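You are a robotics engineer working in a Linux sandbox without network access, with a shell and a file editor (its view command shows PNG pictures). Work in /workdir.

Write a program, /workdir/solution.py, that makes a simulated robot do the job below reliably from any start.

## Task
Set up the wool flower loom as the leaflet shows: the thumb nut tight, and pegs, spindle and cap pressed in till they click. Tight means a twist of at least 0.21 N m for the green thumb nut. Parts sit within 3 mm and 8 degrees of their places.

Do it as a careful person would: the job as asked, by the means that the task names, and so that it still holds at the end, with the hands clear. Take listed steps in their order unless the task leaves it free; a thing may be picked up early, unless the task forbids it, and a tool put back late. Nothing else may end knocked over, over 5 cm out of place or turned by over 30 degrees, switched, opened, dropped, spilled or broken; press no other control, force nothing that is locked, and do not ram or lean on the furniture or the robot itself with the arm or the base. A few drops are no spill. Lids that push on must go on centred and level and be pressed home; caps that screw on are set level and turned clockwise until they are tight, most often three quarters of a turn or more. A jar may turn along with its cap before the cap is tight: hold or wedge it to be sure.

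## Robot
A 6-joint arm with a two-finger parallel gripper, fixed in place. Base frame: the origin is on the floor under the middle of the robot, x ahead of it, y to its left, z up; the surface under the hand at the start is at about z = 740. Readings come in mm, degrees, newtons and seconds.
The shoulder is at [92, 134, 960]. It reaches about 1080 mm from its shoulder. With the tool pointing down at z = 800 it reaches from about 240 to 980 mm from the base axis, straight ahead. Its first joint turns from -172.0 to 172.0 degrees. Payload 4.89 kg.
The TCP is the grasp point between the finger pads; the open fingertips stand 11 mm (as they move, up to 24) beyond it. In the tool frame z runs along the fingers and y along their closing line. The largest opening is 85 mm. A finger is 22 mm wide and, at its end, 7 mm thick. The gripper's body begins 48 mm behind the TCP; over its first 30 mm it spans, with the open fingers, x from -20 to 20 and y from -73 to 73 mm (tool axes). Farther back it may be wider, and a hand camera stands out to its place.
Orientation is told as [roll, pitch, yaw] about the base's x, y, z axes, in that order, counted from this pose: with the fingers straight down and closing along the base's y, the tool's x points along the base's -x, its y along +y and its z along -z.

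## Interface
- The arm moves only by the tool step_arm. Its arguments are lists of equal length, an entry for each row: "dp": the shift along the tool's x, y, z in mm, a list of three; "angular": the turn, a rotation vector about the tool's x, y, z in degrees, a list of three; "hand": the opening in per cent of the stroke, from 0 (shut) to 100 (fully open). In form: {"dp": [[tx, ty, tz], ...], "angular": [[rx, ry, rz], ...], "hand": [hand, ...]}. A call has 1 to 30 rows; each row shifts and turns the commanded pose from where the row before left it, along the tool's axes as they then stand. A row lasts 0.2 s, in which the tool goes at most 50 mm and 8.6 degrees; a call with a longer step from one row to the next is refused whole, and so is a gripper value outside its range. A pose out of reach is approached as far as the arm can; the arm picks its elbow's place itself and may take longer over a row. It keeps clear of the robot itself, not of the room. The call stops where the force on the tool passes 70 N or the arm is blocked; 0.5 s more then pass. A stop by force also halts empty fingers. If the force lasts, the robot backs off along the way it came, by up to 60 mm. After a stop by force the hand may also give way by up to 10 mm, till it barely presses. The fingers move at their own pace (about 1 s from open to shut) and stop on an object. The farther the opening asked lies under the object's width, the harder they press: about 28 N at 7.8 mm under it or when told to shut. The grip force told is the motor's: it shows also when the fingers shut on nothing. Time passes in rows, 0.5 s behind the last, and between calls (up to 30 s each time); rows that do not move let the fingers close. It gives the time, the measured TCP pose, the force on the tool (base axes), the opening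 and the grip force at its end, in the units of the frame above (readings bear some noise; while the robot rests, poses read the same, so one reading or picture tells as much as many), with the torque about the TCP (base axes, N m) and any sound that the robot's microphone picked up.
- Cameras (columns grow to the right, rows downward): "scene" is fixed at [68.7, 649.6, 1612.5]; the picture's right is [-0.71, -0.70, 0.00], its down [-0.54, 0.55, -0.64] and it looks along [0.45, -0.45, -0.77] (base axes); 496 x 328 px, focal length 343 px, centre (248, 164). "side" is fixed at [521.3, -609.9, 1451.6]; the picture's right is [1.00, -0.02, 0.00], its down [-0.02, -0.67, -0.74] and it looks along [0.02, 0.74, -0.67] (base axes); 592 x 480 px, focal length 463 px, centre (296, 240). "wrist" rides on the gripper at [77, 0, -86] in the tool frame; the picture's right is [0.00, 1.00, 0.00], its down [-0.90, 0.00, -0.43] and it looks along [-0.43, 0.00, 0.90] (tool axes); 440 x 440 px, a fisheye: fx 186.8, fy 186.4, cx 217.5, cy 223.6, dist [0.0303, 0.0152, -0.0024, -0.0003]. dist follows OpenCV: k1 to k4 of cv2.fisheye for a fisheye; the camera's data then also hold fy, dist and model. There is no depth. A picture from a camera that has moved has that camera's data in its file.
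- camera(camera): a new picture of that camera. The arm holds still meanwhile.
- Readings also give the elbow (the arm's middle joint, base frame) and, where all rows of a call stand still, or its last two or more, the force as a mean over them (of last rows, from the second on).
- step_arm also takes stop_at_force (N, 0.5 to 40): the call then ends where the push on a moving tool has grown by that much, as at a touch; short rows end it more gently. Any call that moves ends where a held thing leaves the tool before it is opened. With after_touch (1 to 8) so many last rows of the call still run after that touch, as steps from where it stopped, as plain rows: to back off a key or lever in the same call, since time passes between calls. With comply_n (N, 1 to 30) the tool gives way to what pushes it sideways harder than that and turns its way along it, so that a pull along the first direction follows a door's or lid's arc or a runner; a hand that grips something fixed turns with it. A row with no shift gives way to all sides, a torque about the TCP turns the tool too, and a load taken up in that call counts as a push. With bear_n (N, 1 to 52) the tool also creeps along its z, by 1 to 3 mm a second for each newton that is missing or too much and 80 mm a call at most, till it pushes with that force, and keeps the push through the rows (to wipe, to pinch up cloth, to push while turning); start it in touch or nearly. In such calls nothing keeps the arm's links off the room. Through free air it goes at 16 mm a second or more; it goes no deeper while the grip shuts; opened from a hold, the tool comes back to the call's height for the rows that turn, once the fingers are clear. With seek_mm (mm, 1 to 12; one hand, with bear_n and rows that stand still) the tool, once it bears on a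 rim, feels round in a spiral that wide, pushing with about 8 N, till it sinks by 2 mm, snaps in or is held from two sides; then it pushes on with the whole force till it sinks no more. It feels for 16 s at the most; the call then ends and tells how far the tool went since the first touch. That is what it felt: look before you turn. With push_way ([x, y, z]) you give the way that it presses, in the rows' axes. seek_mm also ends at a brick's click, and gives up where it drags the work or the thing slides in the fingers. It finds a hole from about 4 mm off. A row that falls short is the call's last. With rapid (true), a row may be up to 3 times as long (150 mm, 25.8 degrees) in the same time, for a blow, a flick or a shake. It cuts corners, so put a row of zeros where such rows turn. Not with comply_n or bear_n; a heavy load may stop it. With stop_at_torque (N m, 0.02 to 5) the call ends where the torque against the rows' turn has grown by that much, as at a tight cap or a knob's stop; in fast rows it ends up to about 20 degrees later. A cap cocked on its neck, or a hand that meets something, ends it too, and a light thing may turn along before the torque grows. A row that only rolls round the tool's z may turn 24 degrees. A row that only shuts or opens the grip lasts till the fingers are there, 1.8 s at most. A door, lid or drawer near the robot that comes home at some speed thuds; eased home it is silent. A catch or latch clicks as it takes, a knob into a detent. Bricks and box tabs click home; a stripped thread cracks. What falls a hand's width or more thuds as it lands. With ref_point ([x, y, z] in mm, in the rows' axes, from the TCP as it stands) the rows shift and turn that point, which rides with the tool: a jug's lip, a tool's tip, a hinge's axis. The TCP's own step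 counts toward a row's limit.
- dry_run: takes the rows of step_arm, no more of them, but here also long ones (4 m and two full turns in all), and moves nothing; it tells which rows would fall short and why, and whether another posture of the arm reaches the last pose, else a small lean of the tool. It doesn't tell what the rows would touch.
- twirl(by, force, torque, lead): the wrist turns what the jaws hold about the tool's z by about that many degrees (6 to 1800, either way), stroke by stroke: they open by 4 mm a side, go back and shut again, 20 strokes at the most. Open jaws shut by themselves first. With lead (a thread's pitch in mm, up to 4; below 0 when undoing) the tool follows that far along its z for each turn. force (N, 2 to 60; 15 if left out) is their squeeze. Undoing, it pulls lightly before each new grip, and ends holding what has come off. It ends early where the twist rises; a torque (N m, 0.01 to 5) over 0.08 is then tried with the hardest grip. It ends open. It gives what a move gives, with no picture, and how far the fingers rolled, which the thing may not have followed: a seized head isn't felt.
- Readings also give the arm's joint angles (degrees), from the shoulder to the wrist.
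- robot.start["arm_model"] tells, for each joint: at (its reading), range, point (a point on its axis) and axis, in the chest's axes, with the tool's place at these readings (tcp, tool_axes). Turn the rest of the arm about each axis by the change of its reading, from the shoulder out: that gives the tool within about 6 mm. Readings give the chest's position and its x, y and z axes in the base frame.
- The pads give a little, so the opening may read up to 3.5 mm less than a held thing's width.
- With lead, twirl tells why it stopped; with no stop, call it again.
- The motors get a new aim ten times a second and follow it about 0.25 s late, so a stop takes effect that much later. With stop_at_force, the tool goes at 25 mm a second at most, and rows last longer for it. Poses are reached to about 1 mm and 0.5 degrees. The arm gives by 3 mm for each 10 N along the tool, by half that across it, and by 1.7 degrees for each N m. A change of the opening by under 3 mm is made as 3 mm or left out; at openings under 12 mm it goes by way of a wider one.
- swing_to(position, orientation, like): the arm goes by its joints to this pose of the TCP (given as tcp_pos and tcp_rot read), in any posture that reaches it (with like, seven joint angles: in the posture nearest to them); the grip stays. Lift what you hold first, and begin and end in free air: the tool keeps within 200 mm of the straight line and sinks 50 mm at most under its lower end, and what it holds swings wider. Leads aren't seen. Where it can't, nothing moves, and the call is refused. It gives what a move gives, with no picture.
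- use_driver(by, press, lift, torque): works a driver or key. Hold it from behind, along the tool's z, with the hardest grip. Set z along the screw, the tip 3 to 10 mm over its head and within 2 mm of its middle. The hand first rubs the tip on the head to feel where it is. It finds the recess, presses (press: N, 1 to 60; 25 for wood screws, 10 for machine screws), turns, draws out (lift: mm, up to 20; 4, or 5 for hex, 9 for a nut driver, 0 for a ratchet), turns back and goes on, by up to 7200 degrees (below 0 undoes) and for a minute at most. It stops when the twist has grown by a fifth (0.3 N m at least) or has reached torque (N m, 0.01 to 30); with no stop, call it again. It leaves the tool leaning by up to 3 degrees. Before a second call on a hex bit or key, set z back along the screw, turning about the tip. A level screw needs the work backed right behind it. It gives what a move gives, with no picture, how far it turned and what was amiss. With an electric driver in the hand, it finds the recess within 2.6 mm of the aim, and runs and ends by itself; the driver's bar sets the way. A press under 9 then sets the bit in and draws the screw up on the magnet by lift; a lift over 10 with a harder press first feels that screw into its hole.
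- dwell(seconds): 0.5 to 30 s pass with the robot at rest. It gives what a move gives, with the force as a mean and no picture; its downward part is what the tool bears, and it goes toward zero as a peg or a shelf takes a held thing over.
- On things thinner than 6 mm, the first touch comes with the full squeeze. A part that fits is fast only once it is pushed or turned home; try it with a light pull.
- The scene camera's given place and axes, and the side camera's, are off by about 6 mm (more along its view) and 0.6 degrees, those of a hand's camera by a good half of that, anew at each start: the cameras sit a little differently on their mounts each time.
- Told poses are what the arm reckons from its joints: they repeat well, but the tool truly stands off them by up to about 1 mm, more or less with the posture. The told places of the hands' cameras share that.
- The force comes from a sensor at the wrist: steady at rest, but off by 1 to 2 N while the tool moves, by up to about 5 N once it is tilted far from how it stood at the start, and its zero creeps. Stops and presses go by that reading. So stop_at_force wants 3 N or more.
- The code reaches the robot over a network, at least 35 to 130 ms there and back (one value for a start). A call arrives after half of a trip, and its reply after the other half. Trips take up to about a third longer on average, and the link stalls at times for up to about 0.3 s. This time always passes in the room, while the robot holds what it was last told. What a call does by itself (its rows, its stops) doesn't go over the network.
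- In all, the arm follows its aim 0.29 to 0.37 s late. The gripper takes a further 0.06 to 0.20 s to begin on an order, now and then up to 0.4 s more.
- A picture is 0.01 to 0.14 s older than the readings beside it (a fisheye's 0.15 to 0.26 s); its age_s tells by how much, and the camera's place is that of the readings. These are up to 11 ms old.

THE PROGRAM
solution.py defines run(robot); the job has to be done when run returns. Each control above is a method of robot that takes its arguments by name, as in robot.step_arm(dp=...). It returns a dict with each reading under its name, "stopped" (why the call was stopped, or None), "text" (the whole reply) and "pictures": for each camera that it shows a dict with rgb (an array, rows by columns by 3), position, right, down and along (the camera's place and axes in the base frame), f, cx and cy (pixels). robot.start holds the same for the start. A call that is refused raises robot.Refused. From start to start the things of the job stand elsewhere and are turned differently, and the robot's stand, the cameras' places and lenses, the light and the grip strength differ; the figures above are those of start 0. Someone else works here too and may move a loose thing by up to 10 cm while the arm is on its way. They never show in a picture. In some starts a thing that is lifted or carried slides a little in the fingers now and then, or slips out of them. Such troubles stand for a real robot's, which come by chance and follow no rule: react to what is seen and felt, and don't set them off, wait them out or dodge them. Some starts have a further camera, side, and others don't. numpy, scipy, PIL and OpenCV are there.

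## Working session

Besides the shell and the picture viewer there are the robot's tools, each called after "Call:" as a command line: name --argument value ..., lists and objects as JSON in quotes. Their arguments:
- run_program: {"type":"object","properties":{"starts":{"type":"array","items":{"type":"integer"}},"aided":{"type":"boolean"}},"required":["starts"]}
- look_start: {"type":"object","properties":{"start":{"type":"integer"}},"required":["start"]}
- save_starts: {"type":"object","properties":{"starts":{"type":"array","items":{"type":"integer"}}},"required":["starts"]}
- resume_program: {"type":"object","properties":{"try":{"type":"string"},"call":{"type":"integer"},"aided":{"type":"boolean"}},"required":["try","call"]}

Start 0 reads:
time_s: 0.0
tcp_pos: [560.3, 17.4, 1034.3]
tcp_rot: [0.0, 0.0, -0.1]
wrist_force: [0.0, 0.0, 0.0]
wrist_torque: [0.0, 0.0, 0.0]
opening: 85.1
finger_force: 0.1
joint angles: [-13.5, 0.8, 0.0, 105.3, 106.0, 90.0, -13.5]
elbow: [67.1, 5.0, 1385.1]
chest position: [-0.2, 0.1, 960.1]
chest axes: [[1.0, 0.0, 0.0], [0.0, 1.0, 0.0], [0.0, 0.0, 1.0]]
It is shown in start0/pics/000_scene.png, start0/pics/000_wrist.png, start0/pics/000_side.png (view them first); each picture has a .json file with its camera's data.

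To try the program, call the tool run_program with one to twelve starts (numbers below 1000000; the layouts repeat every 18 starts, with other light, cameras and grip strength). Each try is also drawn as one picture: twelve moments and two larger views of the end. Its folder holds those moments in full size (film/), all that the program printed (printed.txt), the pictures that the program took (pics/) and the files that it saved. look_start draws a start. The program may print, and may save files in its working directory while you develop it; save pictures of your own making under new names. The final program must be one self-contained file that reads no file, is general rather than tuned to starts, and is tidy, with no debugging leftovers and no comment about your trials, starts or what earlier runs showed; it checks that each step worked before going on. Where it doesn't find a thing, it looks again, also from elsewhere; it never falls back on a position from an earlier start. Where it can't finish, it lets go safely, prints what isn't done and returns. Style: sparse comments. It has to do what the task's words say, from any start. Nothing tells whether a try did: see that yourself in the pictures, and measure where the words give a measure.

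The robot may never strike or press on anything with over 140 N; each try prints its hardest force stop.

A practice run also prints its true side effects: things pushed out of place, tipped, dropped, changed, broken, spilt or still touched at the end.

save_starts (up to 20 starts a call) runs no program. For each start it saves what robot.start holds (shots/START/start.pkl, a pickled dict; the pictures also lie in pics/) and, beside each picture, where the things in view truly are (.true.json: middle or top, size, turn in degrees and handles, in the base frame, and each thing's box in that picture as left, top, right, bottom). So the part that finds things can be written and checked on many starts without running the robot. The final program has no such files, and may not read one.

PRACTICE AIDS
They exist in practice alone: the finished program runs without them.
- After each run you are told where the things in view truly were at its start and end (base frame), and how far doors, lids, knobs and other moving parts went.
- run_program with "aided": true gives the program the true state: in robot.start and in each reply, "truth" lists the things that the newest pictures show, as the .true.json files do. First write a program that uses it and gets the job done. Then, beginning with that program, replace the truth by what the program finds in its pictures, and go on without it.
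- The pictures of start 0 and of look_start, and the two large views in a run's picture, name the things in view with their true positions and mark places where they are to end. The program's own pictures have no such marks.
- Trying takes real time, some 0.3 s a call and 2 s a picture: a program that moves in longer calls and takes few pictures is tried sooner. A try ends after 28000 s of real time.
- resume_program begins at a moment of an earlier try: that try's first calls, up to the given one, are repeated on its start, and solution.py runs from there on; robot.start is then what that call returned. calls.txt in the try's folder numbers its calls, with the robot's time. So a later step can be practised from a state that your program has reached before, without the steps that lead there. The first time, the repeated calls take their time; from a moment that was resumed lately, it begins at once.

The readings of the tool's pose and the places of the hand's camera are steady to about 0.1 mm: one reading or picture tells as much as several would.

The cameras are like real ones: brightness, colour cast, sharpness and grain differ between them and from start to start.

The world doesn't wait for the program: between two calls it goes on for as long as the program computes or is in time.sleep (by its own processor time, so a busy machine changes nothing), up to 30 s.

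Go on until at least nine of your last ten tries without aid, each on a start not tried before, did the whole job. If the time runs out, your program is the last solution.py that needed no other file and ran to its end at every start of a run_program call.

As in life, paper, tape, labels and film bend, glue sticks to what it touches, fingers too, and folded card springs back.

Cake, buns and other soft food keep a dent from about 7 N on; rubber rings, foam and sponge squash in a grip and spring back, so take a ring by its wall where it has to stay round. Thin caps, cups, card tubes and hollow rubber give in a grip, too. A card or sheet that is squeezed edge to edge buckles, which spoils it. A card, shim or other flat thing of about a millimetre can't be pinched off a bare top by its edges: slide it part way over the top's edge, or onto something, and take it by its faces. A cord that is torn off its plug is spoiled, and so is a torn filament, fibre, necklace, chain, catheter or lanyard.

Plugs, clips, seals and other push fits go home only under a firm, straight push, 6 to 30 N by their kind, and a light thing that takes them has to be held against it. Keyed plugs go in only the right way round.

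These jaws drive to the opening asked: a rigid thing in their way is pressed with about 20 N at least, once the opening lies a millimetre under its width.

```bash
cd /workdir; ls -laR . | head -50; cat start0/pics/*.json; nproc; python3 -c "import cv2, scipy, numpy; print(cv2.__version__, scipy.__version__, numpy.__version__)"
```

```text
.:
total 16
drwxr-xr-x  4 agent agent 4096 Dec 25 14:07 .
drwxr-xr-x 22 root  root  4096 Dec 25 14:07 ..
drwxr-xr-x  2 agent agent 4096 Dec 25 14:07 pics
drwxr-xr-x  3 agent agent 4096 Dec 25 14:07 start0

./pics:
total 8
drwxr-xr-x 2 agent agent 4096 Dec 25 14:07 .
drwxr-xr-x 4 agent agent 4096 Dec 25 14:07 ..

./start0:
total 12
drwxr-xr-x 3 agent agent 4096 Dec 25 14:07 .
drwxr-xr-x 4 agent agent 4096 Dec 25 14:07 ..
drwxr-xr-x 2 agent agent 4096 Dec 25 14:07 pics

./start0/pics:
total 920
drwxr-xr-x 2 agent agent   4096 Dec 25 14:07 .
drwxr-xr-x 3 agent agent   4096 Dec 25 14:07 ..
-rw-r--r-- 1 agent agent    195 Jan  1  1970 000_scene.json
-rw-r--r-- 1 agent agent 230643 Jan  1  1970 000_scene.png
-rw-r--r-- 1 agent agent    196 Jan  1  1970 000_side.json
-rw-r--r-- 1 agent agent 382679 Jan  1  1970 000_side.png
-rw-r--r-- 1 agent agent    263 Jan  1  1970 000_wrist.json
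-rw-r--r-- 1 agent agent 302728 Jan  1  1970 000_wrist.png
{"position": [68.7, 649.6, 1612.5], "right": [-0.7101, -0.7041, 0.0], "down": [-0.5424, 0.547, -0.6376], "along": [0.4489, -0.4527, -0.7704], "f": 343.1, "cx": 248.0, "cy": 164.0, "age_s": 0.095}{"position": [521.3, -609.9, 1451.6], "right": [0.9997, -0.0249, 0.0], "down": [-0.0168, -0.6747, -0.7379], "along": [0.0184, 0.7377, -0.6749], "f": 462.9, "cx": 296.0, "cy": 240.0, "age_s": 0.08}{"position": [482.9, 17.8, 1119.9], "right": [0.001, 1.0, 0.0007], "down": [0.9028, -0.0013, 0.43], "along": [0.43, 0.0001, -0.9028], "f": 186.8, "cx": 217.5, "cy": 223.6, "fy": 186.4, "dist": [0.0303, 0.0152, -0.0024, -0.0003], "model": "fisheye", "age_s": 0.15}2
4.12.0 1.16.1 2.3.5
```

View /workdir/start0/pics/000_scene.png

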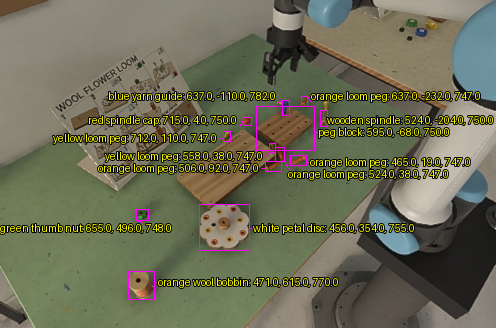

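View /workdir/start0/pics/000_wrist.png

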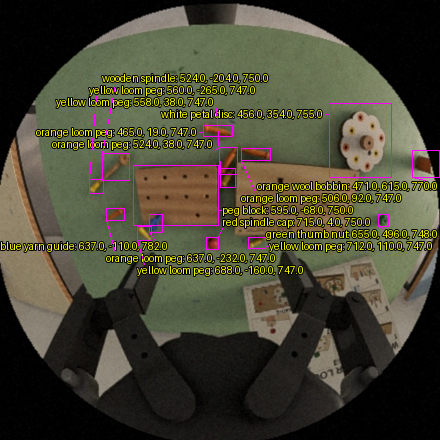

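View /workdir/start0/pics/000_side.png

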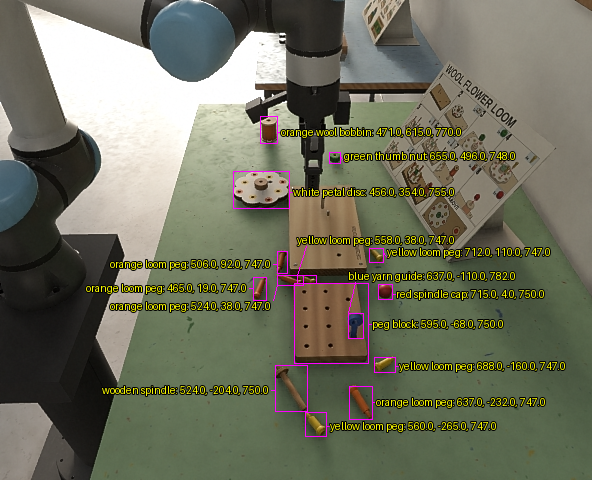

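Call:
save_starts --starts '[0,1,2,3,4,5,6,7,8,9,10,11,12,13,14,15,16,17]'

```text
shots/0: start.pkl, pics/000_scene.true.json, pics/000_wrist.true.json, pics/000_side.true.json
shots/1: start.pkl, pics/000_scene.true.json, pics/000_wrist.true.json, pics/000_side.true.json
shots/2: start.pkl, pics/000_scene.true.json, pics/000_wrist.true.json, pics/000_side.true.json
shots/3: start.pkl, pics/000_scene.true.json, pics/000_wrist.true.json, pics/000_side.true.json
shots/4: start.pkl, pics/000_scene.true.json, pics/000_wrist.true.json, pics/000_side.true.json
shots/5: start.pkl, pics/000_scene.true.json, pics/000_wrist.true.json, pics/000_side.true.json
shots/6: start.pkl, pics/000_scene.true.json, pics/000_wrist.true.json, pics/000_side.true.json
shots/7: start.pkl, pics/000_scene.true.json, pics/000_wrist.true.json, pics/000_side.true.json
shots/8: start.pkl, pics/000_scene.true.json, pics/000_wrist.true.json, pics/000_side.true.json
shots/9: start.pkl, pics/000_scene.true.json, pics/000_wrist.true.json, pics/000_side.true.json
shots/10: start.pkl, pics/000_scene.true.json, pics/000_wrist.true.json, pics/000_side.true.json
shots/11: start.pkl, pics/000_scene.true.json, pics/000_wrist.true.json, pics/000_side.true.json
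shots/12: start.pkl, pics/000_scene.true.json, pics/000_wrist.true.json, pics/000_side.true.json
shots/13: start.pkl, pics/000_scene.true.json, pics/000_wrist.true.json, pics/000_side.true.json
shots/14: start.pkl, pics/000_scene.true.json, pics/000_wrist.true.json, pics/000_side.true.json
shots/15: start.pkl, pics/000_scene.true.json, pics/000_wrist.true.json, pics/000_side.true.json
shots/16: start.pkl, pics/000_scene.true.json, pics/000_wrist.true.json, pics/000_side.true.json
shots/17: start.pkl, pics/000_scene.true.json, pics/000_wrist.true.json, pics/000_side.true.json
```

Call:
look_start --start 1

```text
time_s: 0.0
tcp_pos: [489.4, 141.1, 1112.3]
tcp_rot: [0.0, 0.0, 0.0]
wrist_force: [0.0, 0.0, 0.0]
wrist_torque: [0.0, 0.0, 0.0]
opening: 85.2
finger_force: 0.1
joint angles: [0.9, -8.1, 0.0, 101.9, 93.9, 90.0, 0.9]
elbow: [-0.1, 6.1, 1381.1]
chest position: [-0.2, -0.1, 960.2]
chest axes: [[1.0, 0.0, 0.0], [0.0, 1.0, 0.0], [0.0, 0.0, 1.0]]
pictures: runs/002_start1/pics/000_scene.png, runs/002_start1/pics/000_wrist.png, runs/002_start1/pics/000_side.png
```

```bash
cd /workdir; ls shots/0 shots/0/pics; cat shots/0/pics/000_side.true.json; echo; python3 -c "
import pickle
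d=pickle.load(open('shots/0/start.pkl','rb'))
for k,v in d.items():
    if k!='pictures': print(k,v)
for k,v in d['pictures'].items(): print(k,{a:b for a,b in v.items() if a!='rgb'})
"
```

```text
shots/0:
pics
start.pkl

shots/0/pics:
000_scene.json
000_scene.png
000_scene.true.json
000_side.json
000_side.png
000_side.true.json
000_wrist.json
000_wrist.png
000_wrist.true.json
{"time_s": 0.0, "things": [{"name": "white petal disc", "centre": [456.0, 354.0, 755.0], "size": [140.0, 140.0, 30.0], "yaw": 20.0, "tilt": 0, "foot_top_z": [740.0, 770.0], "box": [233, 171, 289, 208]}, {"name": "orange wool bobbin", "centre": [471.0, 615.0, 770.0], "size": [48.0, 48.0, 60.0], "yaw": 29.0, "tilt": 0, "foot_top_z": [740.0, 800.0], "box": [260, 116, 277, 143]}, {"name": "blue yarn guide", "centre": [637.0, -110.0, 782.0], "size": [10.0, 26.0, 69.0], "yaw": -90.0, "tilt": 0, "foot_top_z": [748.0, 817.0], "box": [348, 313, 363, 338]}, {"name": "green thumb nut", "centre": [655.0, 496.0, 748.0], "size": [31.0, 31.0, 16.0], "yaw": -70.0, "tilt": 0, "foot_top_z": [740.0, 756.0], "box": [329, 152, 340, 163]}, {"name": "orange loom peg", "centre": [465.0, 19.0, 747.0], "size": [16.0, 16.0, 57.0], "yaw": 75.0, "tilt": 87, "foot_top_z": [737.0, 756.0], "box": [253, 277, 266, 300]}, {"name": "orange loom peg", "centre": [506.0, 92.0, 747.0], "size": [16.0, 16.0, 57.0], "yaw": -101.0, "tilt": 87, "foot_top_z": [737.0, 756.0], "box": [277, 251, 287, 273]}, {"name": "orange loom peg", "centre": [637.0, -232.0, 747.0], "size": [16.0, 16.0, 57.0], "yaw": -141.0, "tilt": 87, "foot_top_z": [736.0, 758.0], "box": [349, 386, 372, 419]}, {"name": "orange loom peg", "centre": [524.0, 38.0, 747.0], "size": [16.0, 16.0, 57.0], "yaw": -132.0, "tilt": 87, "foot_top_z": [736.0, 758.0], "box": [277, 275, 303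, 285]}, {"name": "yellow loom peg", "centre": [712.0, 110.0, 747.0], "size": [16.0, 16.0, 41.0], "yaw": 47.0, "tilt": 85, "foot_top_z": [736.0, 758.0], "box": [369, 248, 383, 262]}, {"name": "yellow loom peg", "centre": [558.0, 38.0, 747.0], "size": [16.0, 16.0, 41.0], "yaw": -130.0, "tilt": 85, "foot_top_z": [734.0, 759.0], "box": [297, 275, 316, 283]}, {"name": "yellow loom peg", "centre": [688.0, -160.0, 747.0], "size": [16.0, 16.0, 41.0], "yaw": -36.0, "tilt": 85, "foot_top_z": [736.0, 758.0], "box": [374, 357, 395, 372]}, {"name": "yellow loom peg", "centre": [560.0, -265.0, 747.0], "size": [16.0, 16.0, 41.0], "yaw": -167.0, "tilt": 85, "foot_top_z": [736.0, 758.0], "box": [305, 412, 326, 436]}, {"name": "wooden spindle", "centre": [524.0, -204.0, 750.0], "size": [26.0, 26.0, 88.0], "yaw": -121.0, "tilt": 96, "foot_top_z": [730.0, 770.0], "box": [275, 365, 307, 411]}, {"name": "red spindle cap", "centre": [715.0, 4.0, 750.0], "size": [26.0, 26.0, 20.0], "yaw": -5.0, "tilt": 0, "foot_top_z": [740.0, 760.0], "box": [378, 284, 392, 299]}, {"name": "peg block", "centre": [595.0, -68.0, 750.0], "size": [170.0, 126.0, 20.0], "yaw": -90.0, "tilt": 0, "foot_top_z": [740.0, 760.0], "box": [294, 283, 368, 363]}]}
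stopped None
text time_s: 0.0
tcp_pos: [560.3, 17.4, 1034.3]
tcp_rot: [0.0, 0.0, -0.1]
wrist_force: [0.0, 0.0, 0.0]
wrist_torque: [0.0, 0.0, 0.0]
opening: 85.1
finger_force: 0.1
joint angles: [-13.5, 0.8, 0.0, 105.3, 106.0, 90.0, -13.5]
elbow: [67.1, 5.0, 1385.1]
chest position: [-0.2, 0.1, 960.1]
chest axes: [[1.0, 0.0, 0.0], [0.0, 1.0, 0.0], [0.0, 0.0, 1.0]]
time_s 0.0
tcp_pos [560.3, 17.4, 1034.3]
tcp_rot [0.0, 0.0, -0.1]
wrist_force [0.0, 0.0, 0.0]
wrist_torque [0.0, 0.0, 0.0]
opening 85.1
finger_force 0.1
joint angles [-13.5, 0.8, 0.0, 105.3, 106.0, 90.0, -13.5]
elbow [67.1, 5.0, 1385.1]
chest position [-0.2, 0.1, 960.1]
chest axes [[1.0, 0.0, 0.0], [0.0, 1.0, 0.0], [0.0, 0.0, 1.0]]
arm_model {'at': [-13.53, 0.76, 0.0, 105.32, 106.05, 89.97, -13.48], 'range': [[-170.0, 170.0], [-95.0, 112.0], [0.0, 0.0], [2.0, 164.0], [-66.0, 273.0], [-170.0, 170.0], [-175.0, 175.0]], 'point': [[60.0, 0.0, 0.0], [92.3, 134.2, 0.0], [92.3, 134.2, 0.0], [67.2, 5.5, 425.0], [433.4, -82.7, 316.4], [463.1, 40.8, 316.4], [560.2, 17.5, 216.3]], 'axis': [[0.0, 0.0, 1.0], [0.234, 0.9722, 0.0], [0.0, 0.0, 0.0], [0.234, 0.9722, 0.0], [-0.234, -0.9722, 0.0], [-0.9722, 0.234, 0.0007], [-0.0005, 0.0006, -1.0]], 'slides': [False, False, False, False, False, False, False], 'tcp': [560.2, 17.5, 74.3], 'tool_axes': [[-1.0, 0.0009, 0.0005], [0.0009, 1.0, 0.0006], [-0.0005, 0.0006, -1.0]]}
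scene {'position': array([  68.7,  649.6, 1612.5]), 'right': array([-0.7101, -0.7041,  0.    ]), 'down': array([-0.5424,  0.547 , -0.6376]), 'along': array([ 0.4489, -0.4527, -0.7704]), 'f': 343.1, 'cx': 248.0, 'cy': 164.0, 'age_s': 0.095}
wrist {'position': array([ 482.9,   17.8, 1119.9]), 'right': array([1.e-03, 1.e+00, 7.e-04]), 'down': array([ 0.9028, -0.0013,  0.43  ]), 'along': array([ 4.300e-01,  1.000e-04, -9.028e-01]), 'f': 186.8, 'cx': 217.5, 'cy': 223.6, 'fy': 186.4, 'dist': array([ 0.0303,  0.0152, -0.0024, -0.0003]), 'model': 'fisheye', 'age_s': 0.15}
side {'position': array([ 521.3, -609.9, 1451.6]), 'right': array([ 0.9997, -0.0249,  0.    ]), 'down': array([-0.0168, -0.6747, -0.7379]), 'along': array([ 0.0184,  0.7377, -0.6749]), 'f': 462.9, 'cx': 296.0, 'cy': 240.0, 'age_s': 0.08}
```

```bash
cd /workdir; mkdir -p v; python3 -c "
import cv2,numpy as np
for cam,cols,s in (('scene',3,1.0),('wrist',3,1.2),('side',3,1.0)):
  for h in (0,1):
    ims=[cv2.imread(f'shots/{i}/pics/000_{cam}.png') for i in range(9*h,9*h+9)]
    print([i.shape for i in ims])
    H,W=ims[0].shape[:2]
    ims=[cv2.resize(i,(int(W*s),int(H*s))) for i in ims]
    cv2.imwrite(f'v/all_{cam}{h}.png',np.vstack([np.hstack(ims[r*3:r*3+3]) for r in range(3)]))
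"
```

```text
[(328, 496, 3), (328, 496, 3), (328, 496, 3), (328, 496, 3), (328, 496, 3), (328, 496, 3), (328, 496, 3), (328, 496, 3), (328, 496, 3)]
[(328, 496, 3), (328, 496, 3), (328, 496, 3), (328, 496, 3), (328, 496, 3), (328, 496, 3), (328, 496, 3), (328, 496, 3), (328, 496, 3)]
[(440, 440, 3), (440, 440, 3), (440, 440, 3), (440, 440, 3), (440, 440, 3), (440, 440, 3), (440, 440, 3), (440, 440, 3), (440, 440, 3)]
[(440, 440, 3), (440, 440, 3), (440, 440, 3), (440, 440, 3), (440, 440, 3), (440, 440, 3), (440, 440, 3), (440, 440, 3), (440, 440, 3)]
[(480, 592, 3), (480, 592, 3), (480, 592, 3), (480, 592, 3), (480, 592, 3), (480, 592, 3), (480, 592, 3), (480, 592, 3), (480, 592, 3)]
[(480, 592, 3), (480, 592, 3), (480, 592, 3), (480, 592, 3), (480, 592, 3), (480, 592, 3), (480, 592, 3), (480, 592, 3), (480, 592, 3)]
```

View /workdir/v/all_side0.png

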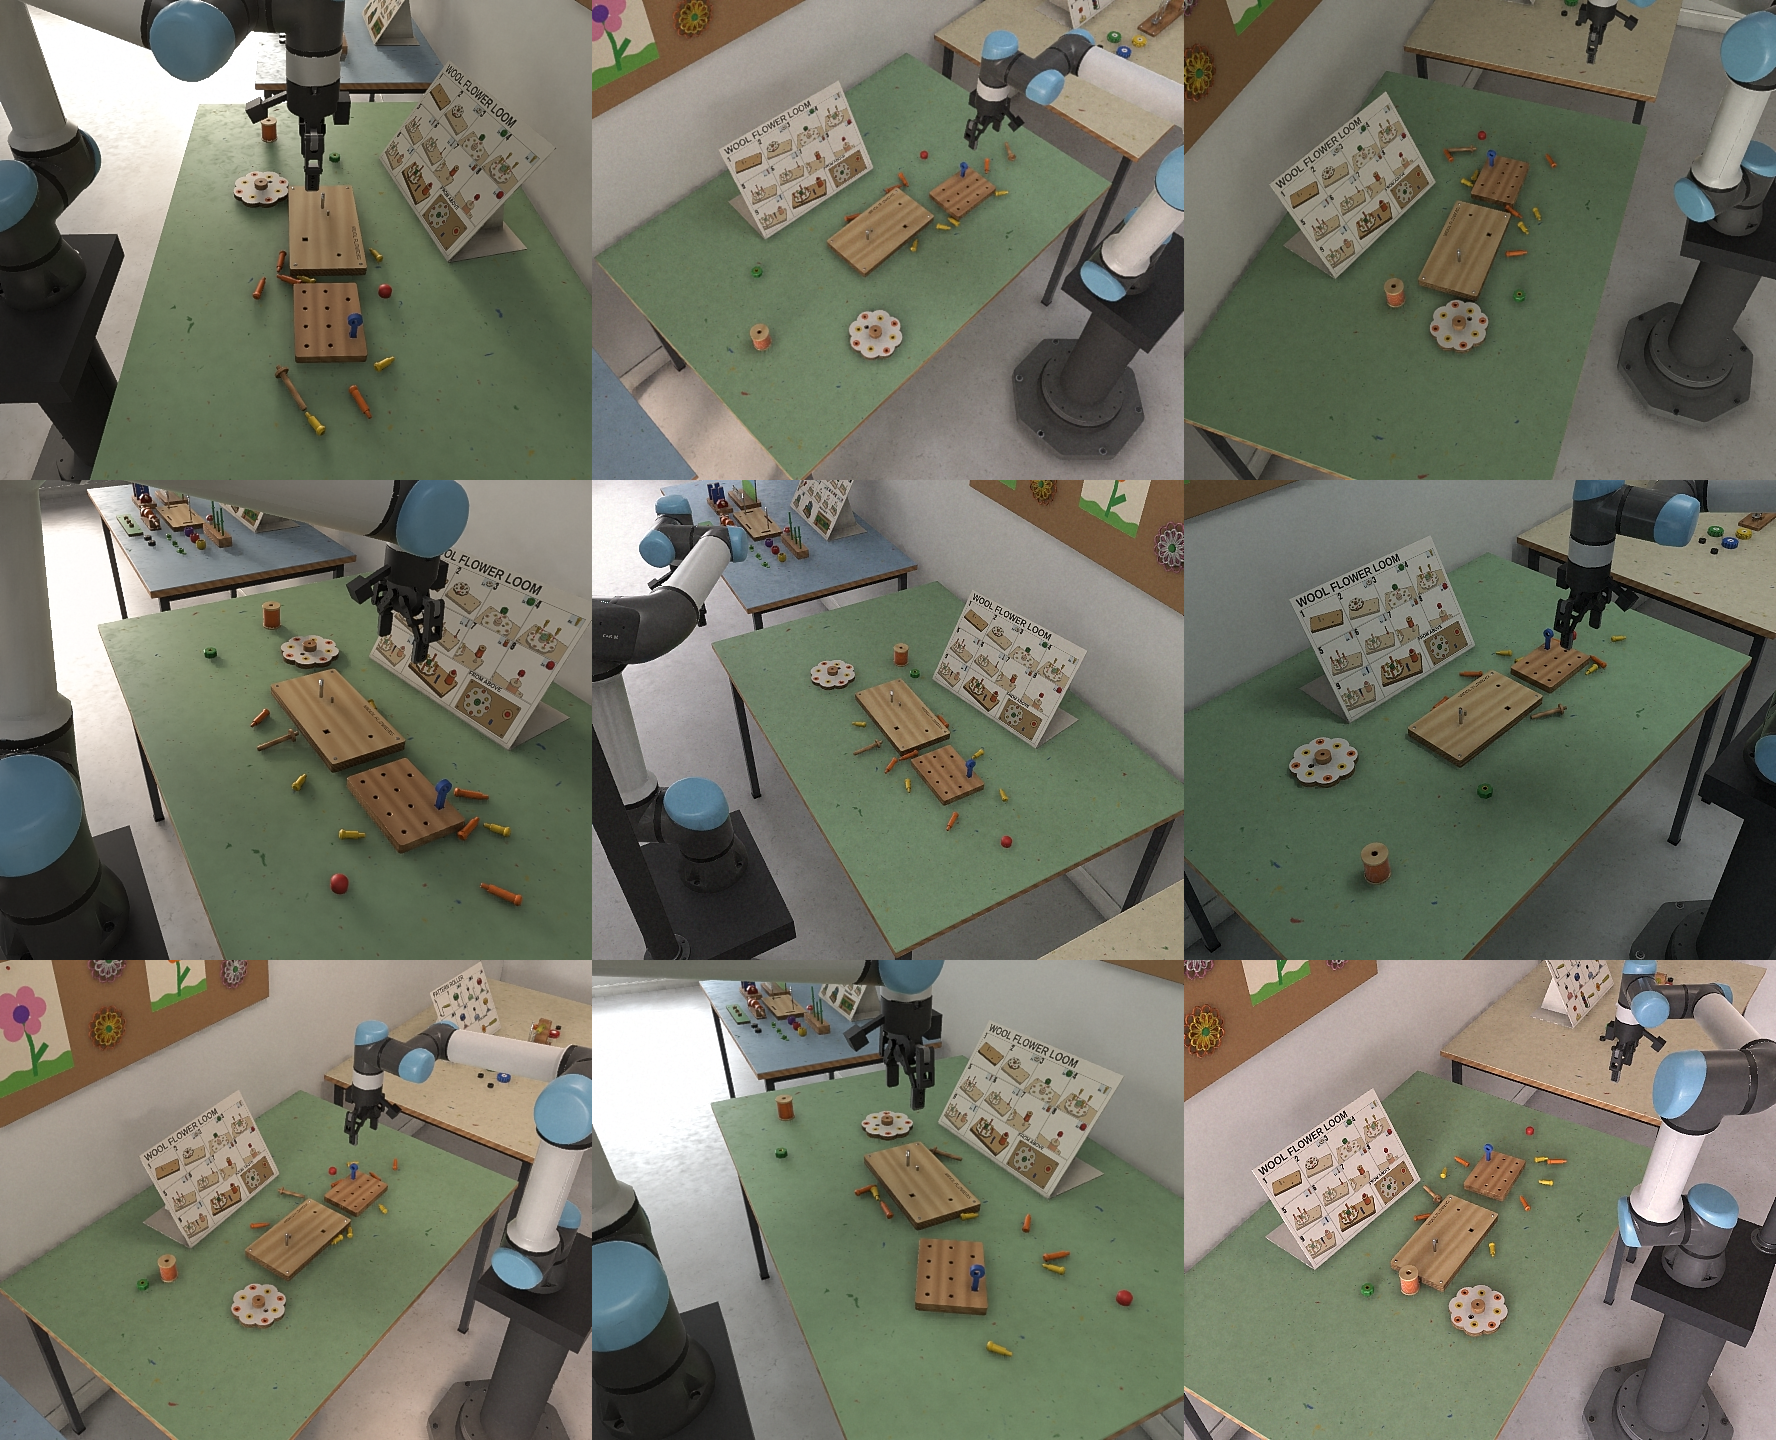

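View /workdir/v/all_scene1.png

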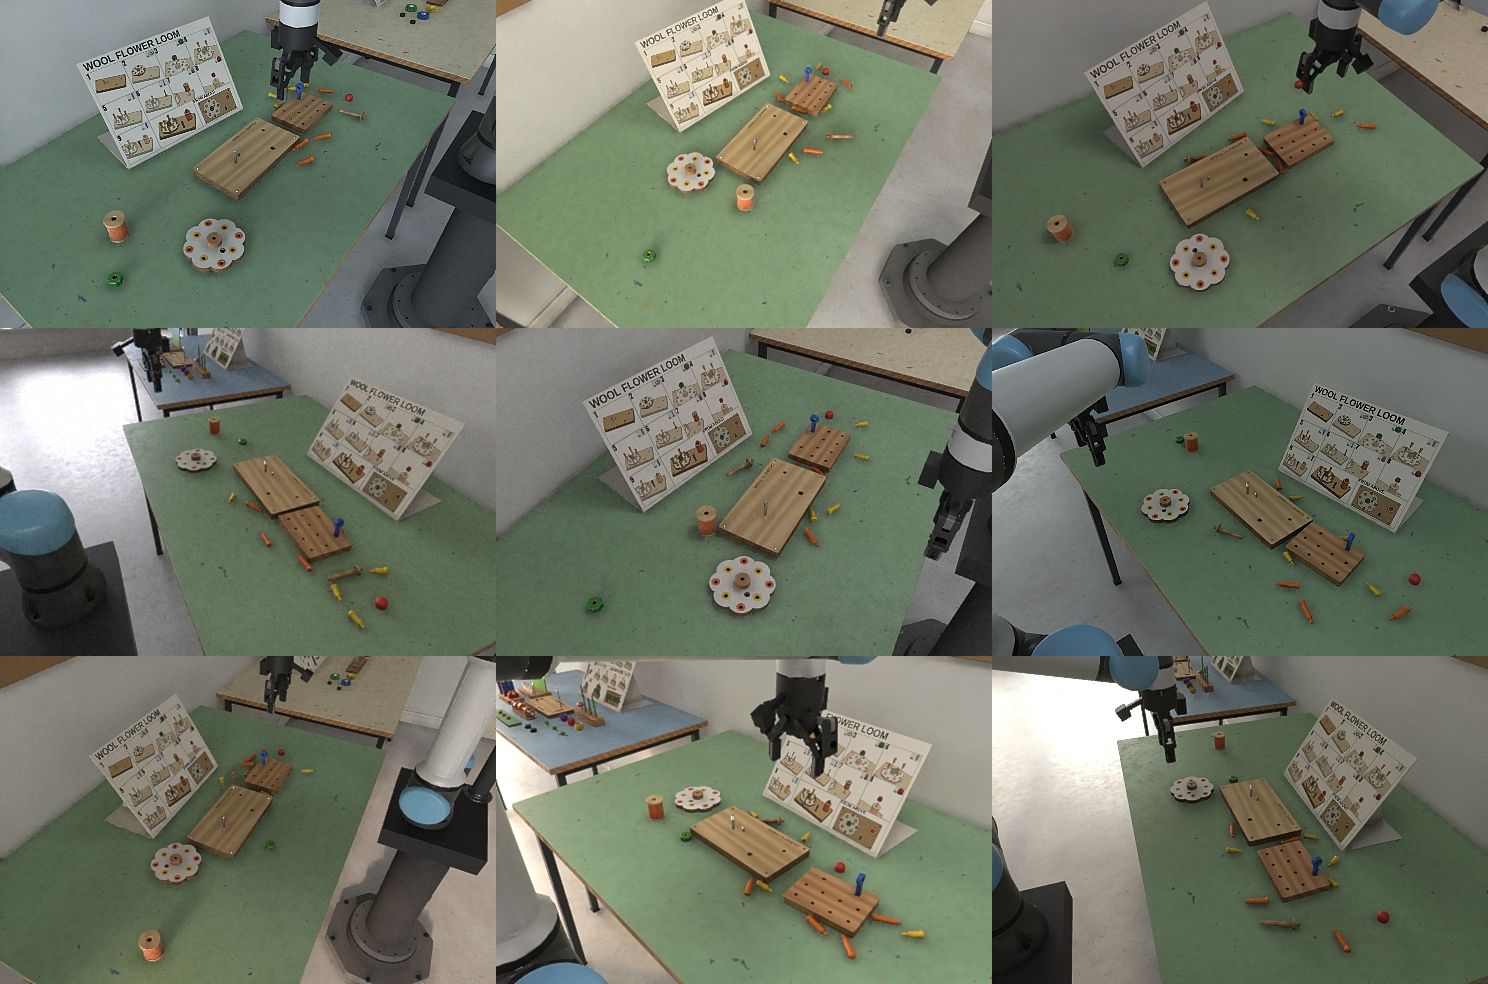

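View /workdir/v/all_wrist0.png

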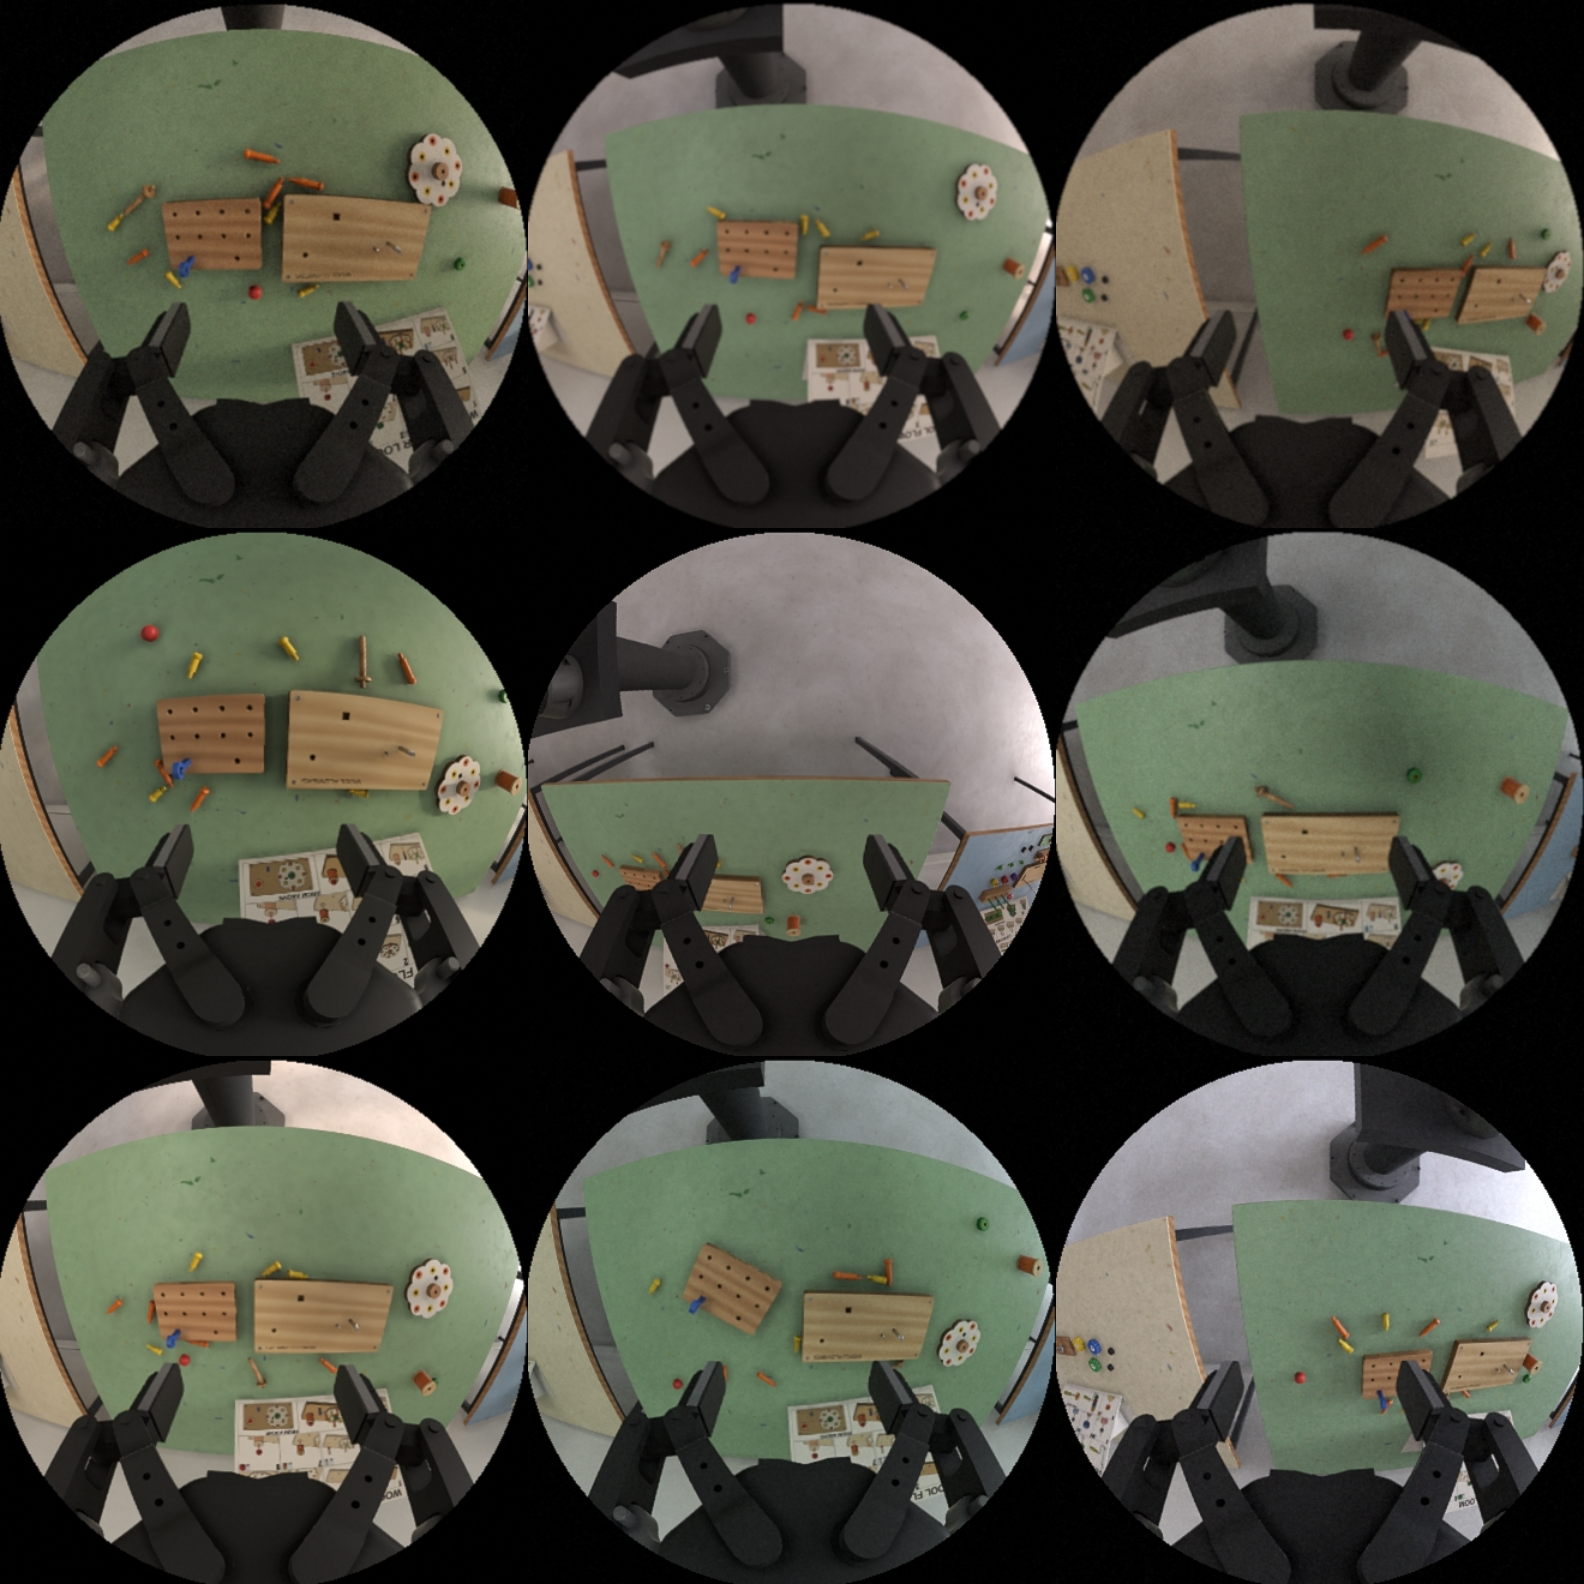

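```bash
cd /workdir; cat > tr.py <<'E'
import json,glob,pickle,numpy as np
def truth(i):
    out=[]
    for c in ('side','scene','wrist'):
        try: t=json.load(open(f'shots/{i}/pics/000_{c}.true.json'))['things']
        except FileNotFoundError: continue
        for a in t:
            if not any(b['name']==a['name'] and b['centre']==a['centre'] for b in out): out.append(a)
    return out
def start(i): return pickle.load(open(f'shots/{i}/start.pkl','rb'))
E
python3 -c "
from tr import *
for i in range(18):
    s=start(i); print(i,s['tcp_pos'],s['chest position'], s['joint angles'])
    print('   ',' | '.join('%s %d,%d,%d y%d t%d'%(''.join(w[0] for w in a['name'].split()),*a['centre'],a['yaw'],a['tilt']) for a in sorted(truth(i),key=lambda a:a['name'])))
"; python3 -c "
import cv2
im=cv2.imread('/workdir/shots/3/pics/000_side.png')[40:290,350:592]
im2=cv2.imread('/workdir/shots/5/pics/000_side.png')[40:290,80:322]
import numpy as np
cv2.imwrite('/workdir/v/a.png',cv2.resize(np.hstack([im,im2]),None,fx=3,fy=3,interpolation=cv2.INTER_CUBIC))"
```

```text
0 [560.3, 17.4, 1034.3] [-0.2, 0.1, 960.1] [-13.5, 0.8, 0.0, 105.3, 106.0, 90.0, -13.5]
    byg 637,-110,782 y-90 t0 | gtn 655,496,748 y-70 t0 | olp 465,19,747 y75 t87 | olp 506,92,747 y-101 t87 | olp 637,-232,747 y-141 t87 | olp 524,38,747 y-132 t87 | owb 471,615,770 y29 t0 | pb 595,-68,750 y-90 t0 | rsc 715,4,750 y-5 t0 | wpd 456,354,755 y20 t0 | ws 524,-204,750 y-121 t96 | ylp 712,110,747 y47 t85 | ylp 558,38,747 y-130 t85 | ylp 688,-160,747 y-36 t85 | ylp 560,-265,747 y-167 t85
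1 [489.4, 141.1, 1112.3] [-0.2, -0.1, 960.2] [0.9, -8.1, 0.0, 101.9, 93.9, 90.0, 0.9]
    byg 622,25,782 y-93 t0 | gtn 801,700,748 y-24 t0 | olp 600,-69,747 y128 t87 | olp 747,159,747 y161 t87 | olp 752,369,747 y171 t87 | olp 745,204,747 y-29 t87 | owb 620,825,770 y-70 t0 | pb 582,69,750 y-93 t0 | rsc 775,37,750 y-3 t0 | wpd 423,600,755 y-15 t0 | ws 589,-169,750 y-98 t96 | ylp 497,-17,747 y-53 t85 | ylp 530,170,747 y70 t85 | ylp 550,315,747 y-130 t85 | ylp 535,207,747 y-61 t85
2 [514.0, -212.8, 1071.1] [0.1, -0.2, 960.0] [-40.6, -0.3, 0.0, 100.8, 100.5, 90.1, -40.5]
    byg 737,-10,782 y-90 t0 | gtn 528,399,748 y163 t0 | olp 879,-22,747 y-47 t87 | olp 575,270,747 y-153 t87 | olp 624,134,747 y-125 t87 | olp 581,-98,747 y-127 t87 | owb 821,504,770 y-94 t0 | pb 695,32,750 y-90 t0 | rsc 809,-135,750 y42 t0 | wpd 641,531,755 y-150 t0 | ws 845,-56,750 y-45 t96 | ylp 774,30,747 y-17 t85 | ylp 581,181,747 y-152 t85 | ylp 559,121,747 y-151 t85 | ylp 783,69,747 y99 t85
3 [609.5, 113.1, 1013.5] [-0.1, 0.2, 960.0] [-2.2, 9.9, 0.0, 98.4, 108.2, 90.0, -2.1]
    byg 637,-10,782 y-90 t0 | gtn 456,657,748 y-123 t0 | l 925,287,873 y-82 t0 | olp 621,-178,747 y122 t87 | olp 465,358,747 y-147 t87 | olp 662,-60,747 y-54 t87 | olp 714,-2,747 y40 t87 | owb 655,738,770 y-140 t0 | pb 595,32,750 y-90 t0 | rsc 418,-65,750 y95 t0 | wpd 680,561,755 y-173 t0 | ws 469,272,750 y89 t96 | ylp 460,154,747 y105 t85 | ylp 482,8,747 y43 t85 | ylp 698,294,747 y-17 t85 | ylp 700,-81,747 y57 t85
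4 [231.1, 528.1, 1111.5] [0.1, 0.0, 959.9] [58.1, 6.5, 0.0, 87.7, 94.1, 90.0, 57.9]
    byg 737,-10,782 y-90 t0 | gtn 845,459,748 y-49 t0 | olp 641,143,747 y180 t87 | olp 580,132,747 y-148 t87 | olp 620,-111,747 y139 t87 | olp 801,223,747 y9 t87 | owb 840,542,770 y-59 t0 | rsc 701,-226,750 y-38 t0 | wpd 614,579,755 y3 t0 | ws 557,222,750 y-101 t96 | ylp 784,-97,747 y140 t85 | ylp 585,46,747 y179 t85 | ylp 581,327,747 y69 t85 | ylp 810,57,747 y-103 t85
5 [427.1, 219.0, 1057.6] [-0.1, 0.1, 959.8] [12.5, -10.7, 0.0, 112.1, 101.5, 90.0, 12.5]
    byg 687,-60,782 y-90 t0 | gtn 489,415,748 y140 t0 | olp 749,276,747 y92 t87 | olp 567,-114,747 y-16 t87 | olp 773,138,747 y112 t87 | olp 697,-117,747 y-72 t87 | owb 506,691,770 y73 t0 | pb 645,-18,750 y-90 t0 | rsc 684,-166,750 y-167 t0 | wpd 802,575,755 y59 t0 | ws 538,134,750 y118 t96 | ylp 558,-71,747 y153 t85 | ylp 582,-238,747 y172 t85 | ylp 770,15,747 y-51 t85
6 [548.5, 115.5, 1087.5] [-0.0, -0.2, 959.9] [-2.2, -0.6, 0.0, 98.7, 98.1, 90.0, -2.1]
    byg 687,-60,782 y-90 t0 | gtn 866,653,748 y150 t0 | olp 780,279,747 y-130 t87 | olp 719,-26,747 y-102 t87 | olp 633,-223,747 y-135 t87 | olp 647,-124,747 y55 t87 | owb 841,582,770 y-45 t0 | pb 645,-18,750 y-90 t0 | rsc 770,-62,750 y-72 t0 | wpd 578,511,755 y147 t0 | ws 801,111,750 y-96 t96 | ylp 567,188,747 y14 t85 | ylp 558,135,747 y-137 t85 | ylp 742,-136,747 y-33 t85 | ylp 543,-11,747 y-98 t85
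7 [526.1, 179.4, 1080.9] [-0.1, -0.0, 960.0] [5.5, -0.8, 0.0, 99.8, 98.9, 90.0, 5.5]
    byg 586,1,782 y-121 t0 | gtn 397,614,748 y-165 t0 | olp 544,291,747 y85 t87 | olp 533,378,747 y89 t87 | olp 798,123,747 y122 t87 | olp 788,16,747 y-84 t87 | owb 465,809,770 y31 t0 | pb 571,59,750 y-121 t0 | rsc 825,-122,750 y120 t0 | wpd 705,631,755 y157 t0 | ws 774,427,750 y-108 t96 | ylp 759,-9,747 y57 t85 | ylp 698,193,747 y61 t85 | ylp 546,352,747 y168 t85 | ylp 558,-118,747 y-116 t85
8 [402.2, -285.2, 1089.8] [-0.1, 0.1, 960.1] [-57.4, -8.6, 0.0, 105.7, 97.0, 90.0, -57.4]
    byg 712,-131,782 y-86 t0 | gtn 739,435,748 y142 t0 | olp 785,-98,747 y-14 t87 | olp 540,-33,747 y-42 t87 | olp 536,-241,747 y139 t87 | olp 756,153,747 y153 t87 | owb 654,373,770 y58 t0 | rsc 672,-330,750 y-105 t0 | wpd 470,353,755 y64 t0 | ws 784,67,750 y-87 t96 | ylp 582,-226,747 y-67 t85 | ylp 525,-140,747 y-54 t85 | ylp 533,167,747 y-168 t85 | ylp 805,-29,747 y-1 t85
9 [465.2, 310.2, 1032.1] [0.1, -0.1, 960.0] [22.2, 2.2, 0.0, 104.2, 106.3, 90.0, 22.1]
    byg 637,-10,782 y-90 t0 | gtn 590,781,748 y-165 t0 | olp 599,-122,747 y-150 t87 | olp 466,224,747 y66 t87 | olp 483,100,747 y-21 t87 | olp 514,169,747 y4 t87 | owb 682,696,770 y-145 t0 | pb 595,32,750 y-90 t0 | rsc 515,-129,750 y-167 t0 | wpd 481,584,755 y146 t0 | ws 461,-54,750 y-78 t96 | ylp 721,8,747 y-100 t85 | ylp 696,-69,747 y-28 t85 | ylp 679,40,747 y-10 t85 | ylp 675,-126,747 y-140 t85
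10 [559.2, -38.4, 1069.3] [0.2, -0.0, 960.1] [-19.9, -0.4, 0.0, 101.3, 100.9, 89.9, -20.0]
    byg 779,-74,782 y-88 t0 | gtn 787,735,748 y137 t0 | olp 661,-159,747 y-25 t87 | olp 608,197,747 y-154 t87 | olp 729,62,747 y-100 t87 | olp 825,40,747 y33 t87 | owb 677,468,770 y-134 t0 | pb 735,-33,750 y-88 t0 | rsc 750,-174,750 y1 t0 | wpd 869,472,755 y160 t0 | ws 566,97,750 y-81 t96 | ylp 660,4,747 y144 t85 | ylp 642,255,747 y89 t85 | ylp 788,-197,747 y-166 t85 | ylp 857,-53,747 y99 t85
11 [542.7, 140.4, 1095.9] [-0.1, 0.1, 960.0] [0.7, -0.6, 0.0, 97.5, 96.8, 89.9, 0.6]
    byg 687,40,782 y-90 t0 | gtn 590,670,748 y121 t0 | olp 604,181,747 y-21 t87 | olp 669,186,747 y97 t87 | olp 759,223,747 y2 t87 | olp 578,-125,747 y127 t87 | owb 737,763,770 y80 t0 | pb 645,82,750 y-90 t0 | rsc 833,-66,750 y-104 t0 | wpd 480,514,755 y-29 t0 | ws 754,358,750 y-170 t96 | ylp 756,113,747 y-52 t85 | ylp 664,-86,747 y148 t85 | ylp 698,-16,747 y-73 t85 | ylp 515,334,747 y-96 t85
12 [368.1, 469.0, 1040.3] [0.1, -0.1, 960.0] [42.9, 8.9, 0.0, 95.5, 104.3, 89.9, 42.8]
    byg 689,-37,782 y-92 t0 | gtn 680,546,748 y-141 t0 | olp 524,39,747 y86 t87 | olp 572,-73,747 y92 t87 | olp 551,170,747 y-143 t87 | olp 728,-5,747 y173 t87 | owb 611,676,770 y144 t0 | rsc 663,-242,750 y75 t0 | wpd 475,488,755 y-114 t0 | ws 640,-145,750 y-127 t96 | ylp 507,233,747 y-53 t85 | ylp 592,-180,747 y-167 t85 | ylp 589,-253,747 y-165 t85 | ylp 721,-167,747 y-138 t85
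13 [247.2, 359.1, 1076.3] [-0.1, -0.0, 960.0] [43.1, -14.5, 0.0, 112.4, 97.9, 90.0, 43.2]
    byg 637,-160,782 y-90 t0 | gtn 802,593,748 y166 t0 | olp 742,-141,747 y77 t87 | olp 480,204,747 y145 t87 | olp 556,-16,747 y-100 t87 | olp 747,-66,747 y-4 t87 | owb 713,299,770 y-136 t0 | rsc 630,-276,750 y-1 t0 | wpd 558,399,755 y116 t0 | ws 749,76,750 y4 t96 | ylp 528,-281,747 y-28 t85 | ylp 509,134,747 y-124 t85 | ylp 470,88,747 y160 t85 | ylp 477,-135,747 y-71 t85
14 [254.4, 398.2, 1065.5] [0.1, -0.1, 960.0] [46.4, -8.5, 0.0, 109.2, 100.8, 90.0, 46.3]
    byg 724,23,782 y-81 t0 | gtn 657,754,748 y-25 t0 | olp 776,346,747 y55 t87 | olp 678,-172,747 y172 t87 | olp 512,-38,747 y175 t87 | olp 530,44,747 y-150 t87 | owb 666,684,770 y89 t0 | rsc 789,-138,750 y152 t0 | wpd 439,475,755 y-151 t0 | ws 518,272,750 y-121 t96 | ylp 772,261,747 y49 t85 | ylp 754,63,747 y69 t85 | ylp 685,-93,747 y14 t85 | ylp 589,101,747 y-32 t85
15 [559.8, 38.9, 1061.8] [0.2, 0.0, 960.1] [-11.1, -0.1, 0.0, 102.0, 102.0, 89.9, -11.1]
    byg 637,-60,782 y-90 t0 | gtn 451,299,748 y-102 t0 | l 887,224,873 y-89 t0 | olp 668,-5,747 y-96 t87 | olp 670,-150,747 y54 t87 | olp 702,-48,747 y-52 t87 | olp 707,-90,747 y-2 t87 | owb 563,721,770 y127 t0 | pb 595,-18,750 y-90 t0 | rsc 611,-179,750 y177 t0 | wpd 665,481,755 y38 t0 | ws 718,32,750 y-144 t96 | ylp 477,-111,747 y-46 t85 | ylp 631,-118,747 y42 t85 | ylp 731,91,747 y46 t85 | ylp 559,87,747 y-93 t85
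16 [547.3, 120.7, 1088.6] [-0.0, 0.0, 960.2] [-1.6, -0.6, 0.0, 98.6, 98.0, 90.0, -1.6]
    byg 682,31,782 y-82 t0 | gtn 552,479,748 y-131 t0 | olp 558,-32,747 y139 t87 | olp 539,223,747 y33 t87 | olp 673,-48,747 y-148 t87 | olp 556,41,747 y-174 t87 | owb 558,626,770 y-159 t0 | pb 635,67,750 y-82 t0 | rsc 742,120,750 y158 t0 | wpd 701,616,755 y164 t0 | ws 765,379,750 y-165 t96 | ylp 763,436,747 y152 t85 | ylp 564,198,747 y-151 t85 | ylp 677,-104,747 y61 t85 | ylp 785,258,747 y86 t85
17 [447.9, 247.2, 1027.4] [0.1, 0.2, 960.0] [15.5, -4.7, 0.0, 111.6, 106.8, 89.8, 15.6]
    byg 737,-10,782 y-90 t0 | gtn 691,490,748 y170 t0 | olp 739,133,747 y10 t87 | olp 708,-188,747 y89 t87 | olp 601,232,747 y178 t87 | olp 575,-32,747 y-121 t87 | owb 716,742,770 y11 t0 | pb 695,32,750 y-90 t0 | rsc 827,-167,750 y-95 t0 | wpd 540,477,755 y-145 t0 | ws 601,-109,750 y88 t96 | ylp 811,23,747 y-88 t85 | ylp 771,-35,747 y37 t85 | ylp 579,149,747 y-87 t85 | ylp 804,131,747 y-97 t85
```

```bash
cd /workdir; cat > base0.py <<'E'
import numpy as np, cv2, pickle, json
from scipy.spatial.transform import Rotation as Rot
R0=np.diag([-1.,1,-1])
def rot(rpy): return Rot.from_euler('xyz',rpy,degrees=True).as_matrix()@R0
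CAM_P=np.array([77,0,-86.]); CAM_A=np.array([-.43,0,.903])
class A:
    def __init__(s,robot):
        s.r=robot; s.up(robot.start); s.hand=100; s.n=0
    def up(s,d):
        s.d=d; s.p=np.array(d['tcp_pos'],float); s.R=rot(d['tcp_rot']); return d
    def rows(s,p,R,step=40,turn=7):
        rv=Rot.from_matrix(s.R.T@R).as_rotvec()
        n=int(max(1,np.ceil(np.linalg.norm(p-s.p)/step),np.ceil(np.degrees(np.linalg.norm(rv))/turn)))
        dp=[];an=[]
        for i in range(n):
            Ri=s.R@Rot.from_rotvec(rv*i/n).as_matrix()
            dp.append((Ri.T@(p-s.p)/n).tolist()); an.append(np.degrees(rv/n).tolist())
        return dp,an
    def go(s,p,R=None,hand=None,step=40,turn=7,**k):
        if hand is not None: s.hand=hand
        R=s.R if R is None else R
        dp,an=s.rows(np.array(p,float),R,step,turn)
        for i in range(0,len(dp),30):
            d=s.up(s.r.step_arm(dp=dp[i:i+30],angular=an[i:i+30],hand=[s.hand]*len(dp[i:i+30]),**k))
            if d['stopped']: break
        return d
    def pic(s,cam='wrist',name=None):
        d=s.r.camera(camera=cam); p=d['pictures'][cam]
        s.n+=1
        pickle.dump({k:v for k,v in d.items()},open('%s.pkl'%(name or 'p%03d'%s.n),'wb'))
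        return p
E
cat base0.py > solution.py; cat >> solution.py <<'E'
def run(robot):
    a=A(robot)
    print(robot.start.get('truth'))
    R=rot([0,-35,0])
    first=True
    for back,ys,zs in ((260,[287],[873]),(170,[400,287,170],[930,840])):
      for z in zs:
        for y in ys:
            c=np.array([925+(z-873)*.45-(y-287)*.14,y,z])
            cam=c-back*(R@CAM_A)
            p=cam-R@CAM_P
            print(p)
            d=a.go(p,R)
            if first: print(d['text'], d.keys()); first=False
            print(d['stopped'],a.p)
            a.pic()
    a.go([600,200,1050],rot([0,0,0]))
E
```

```text
(no output)
```

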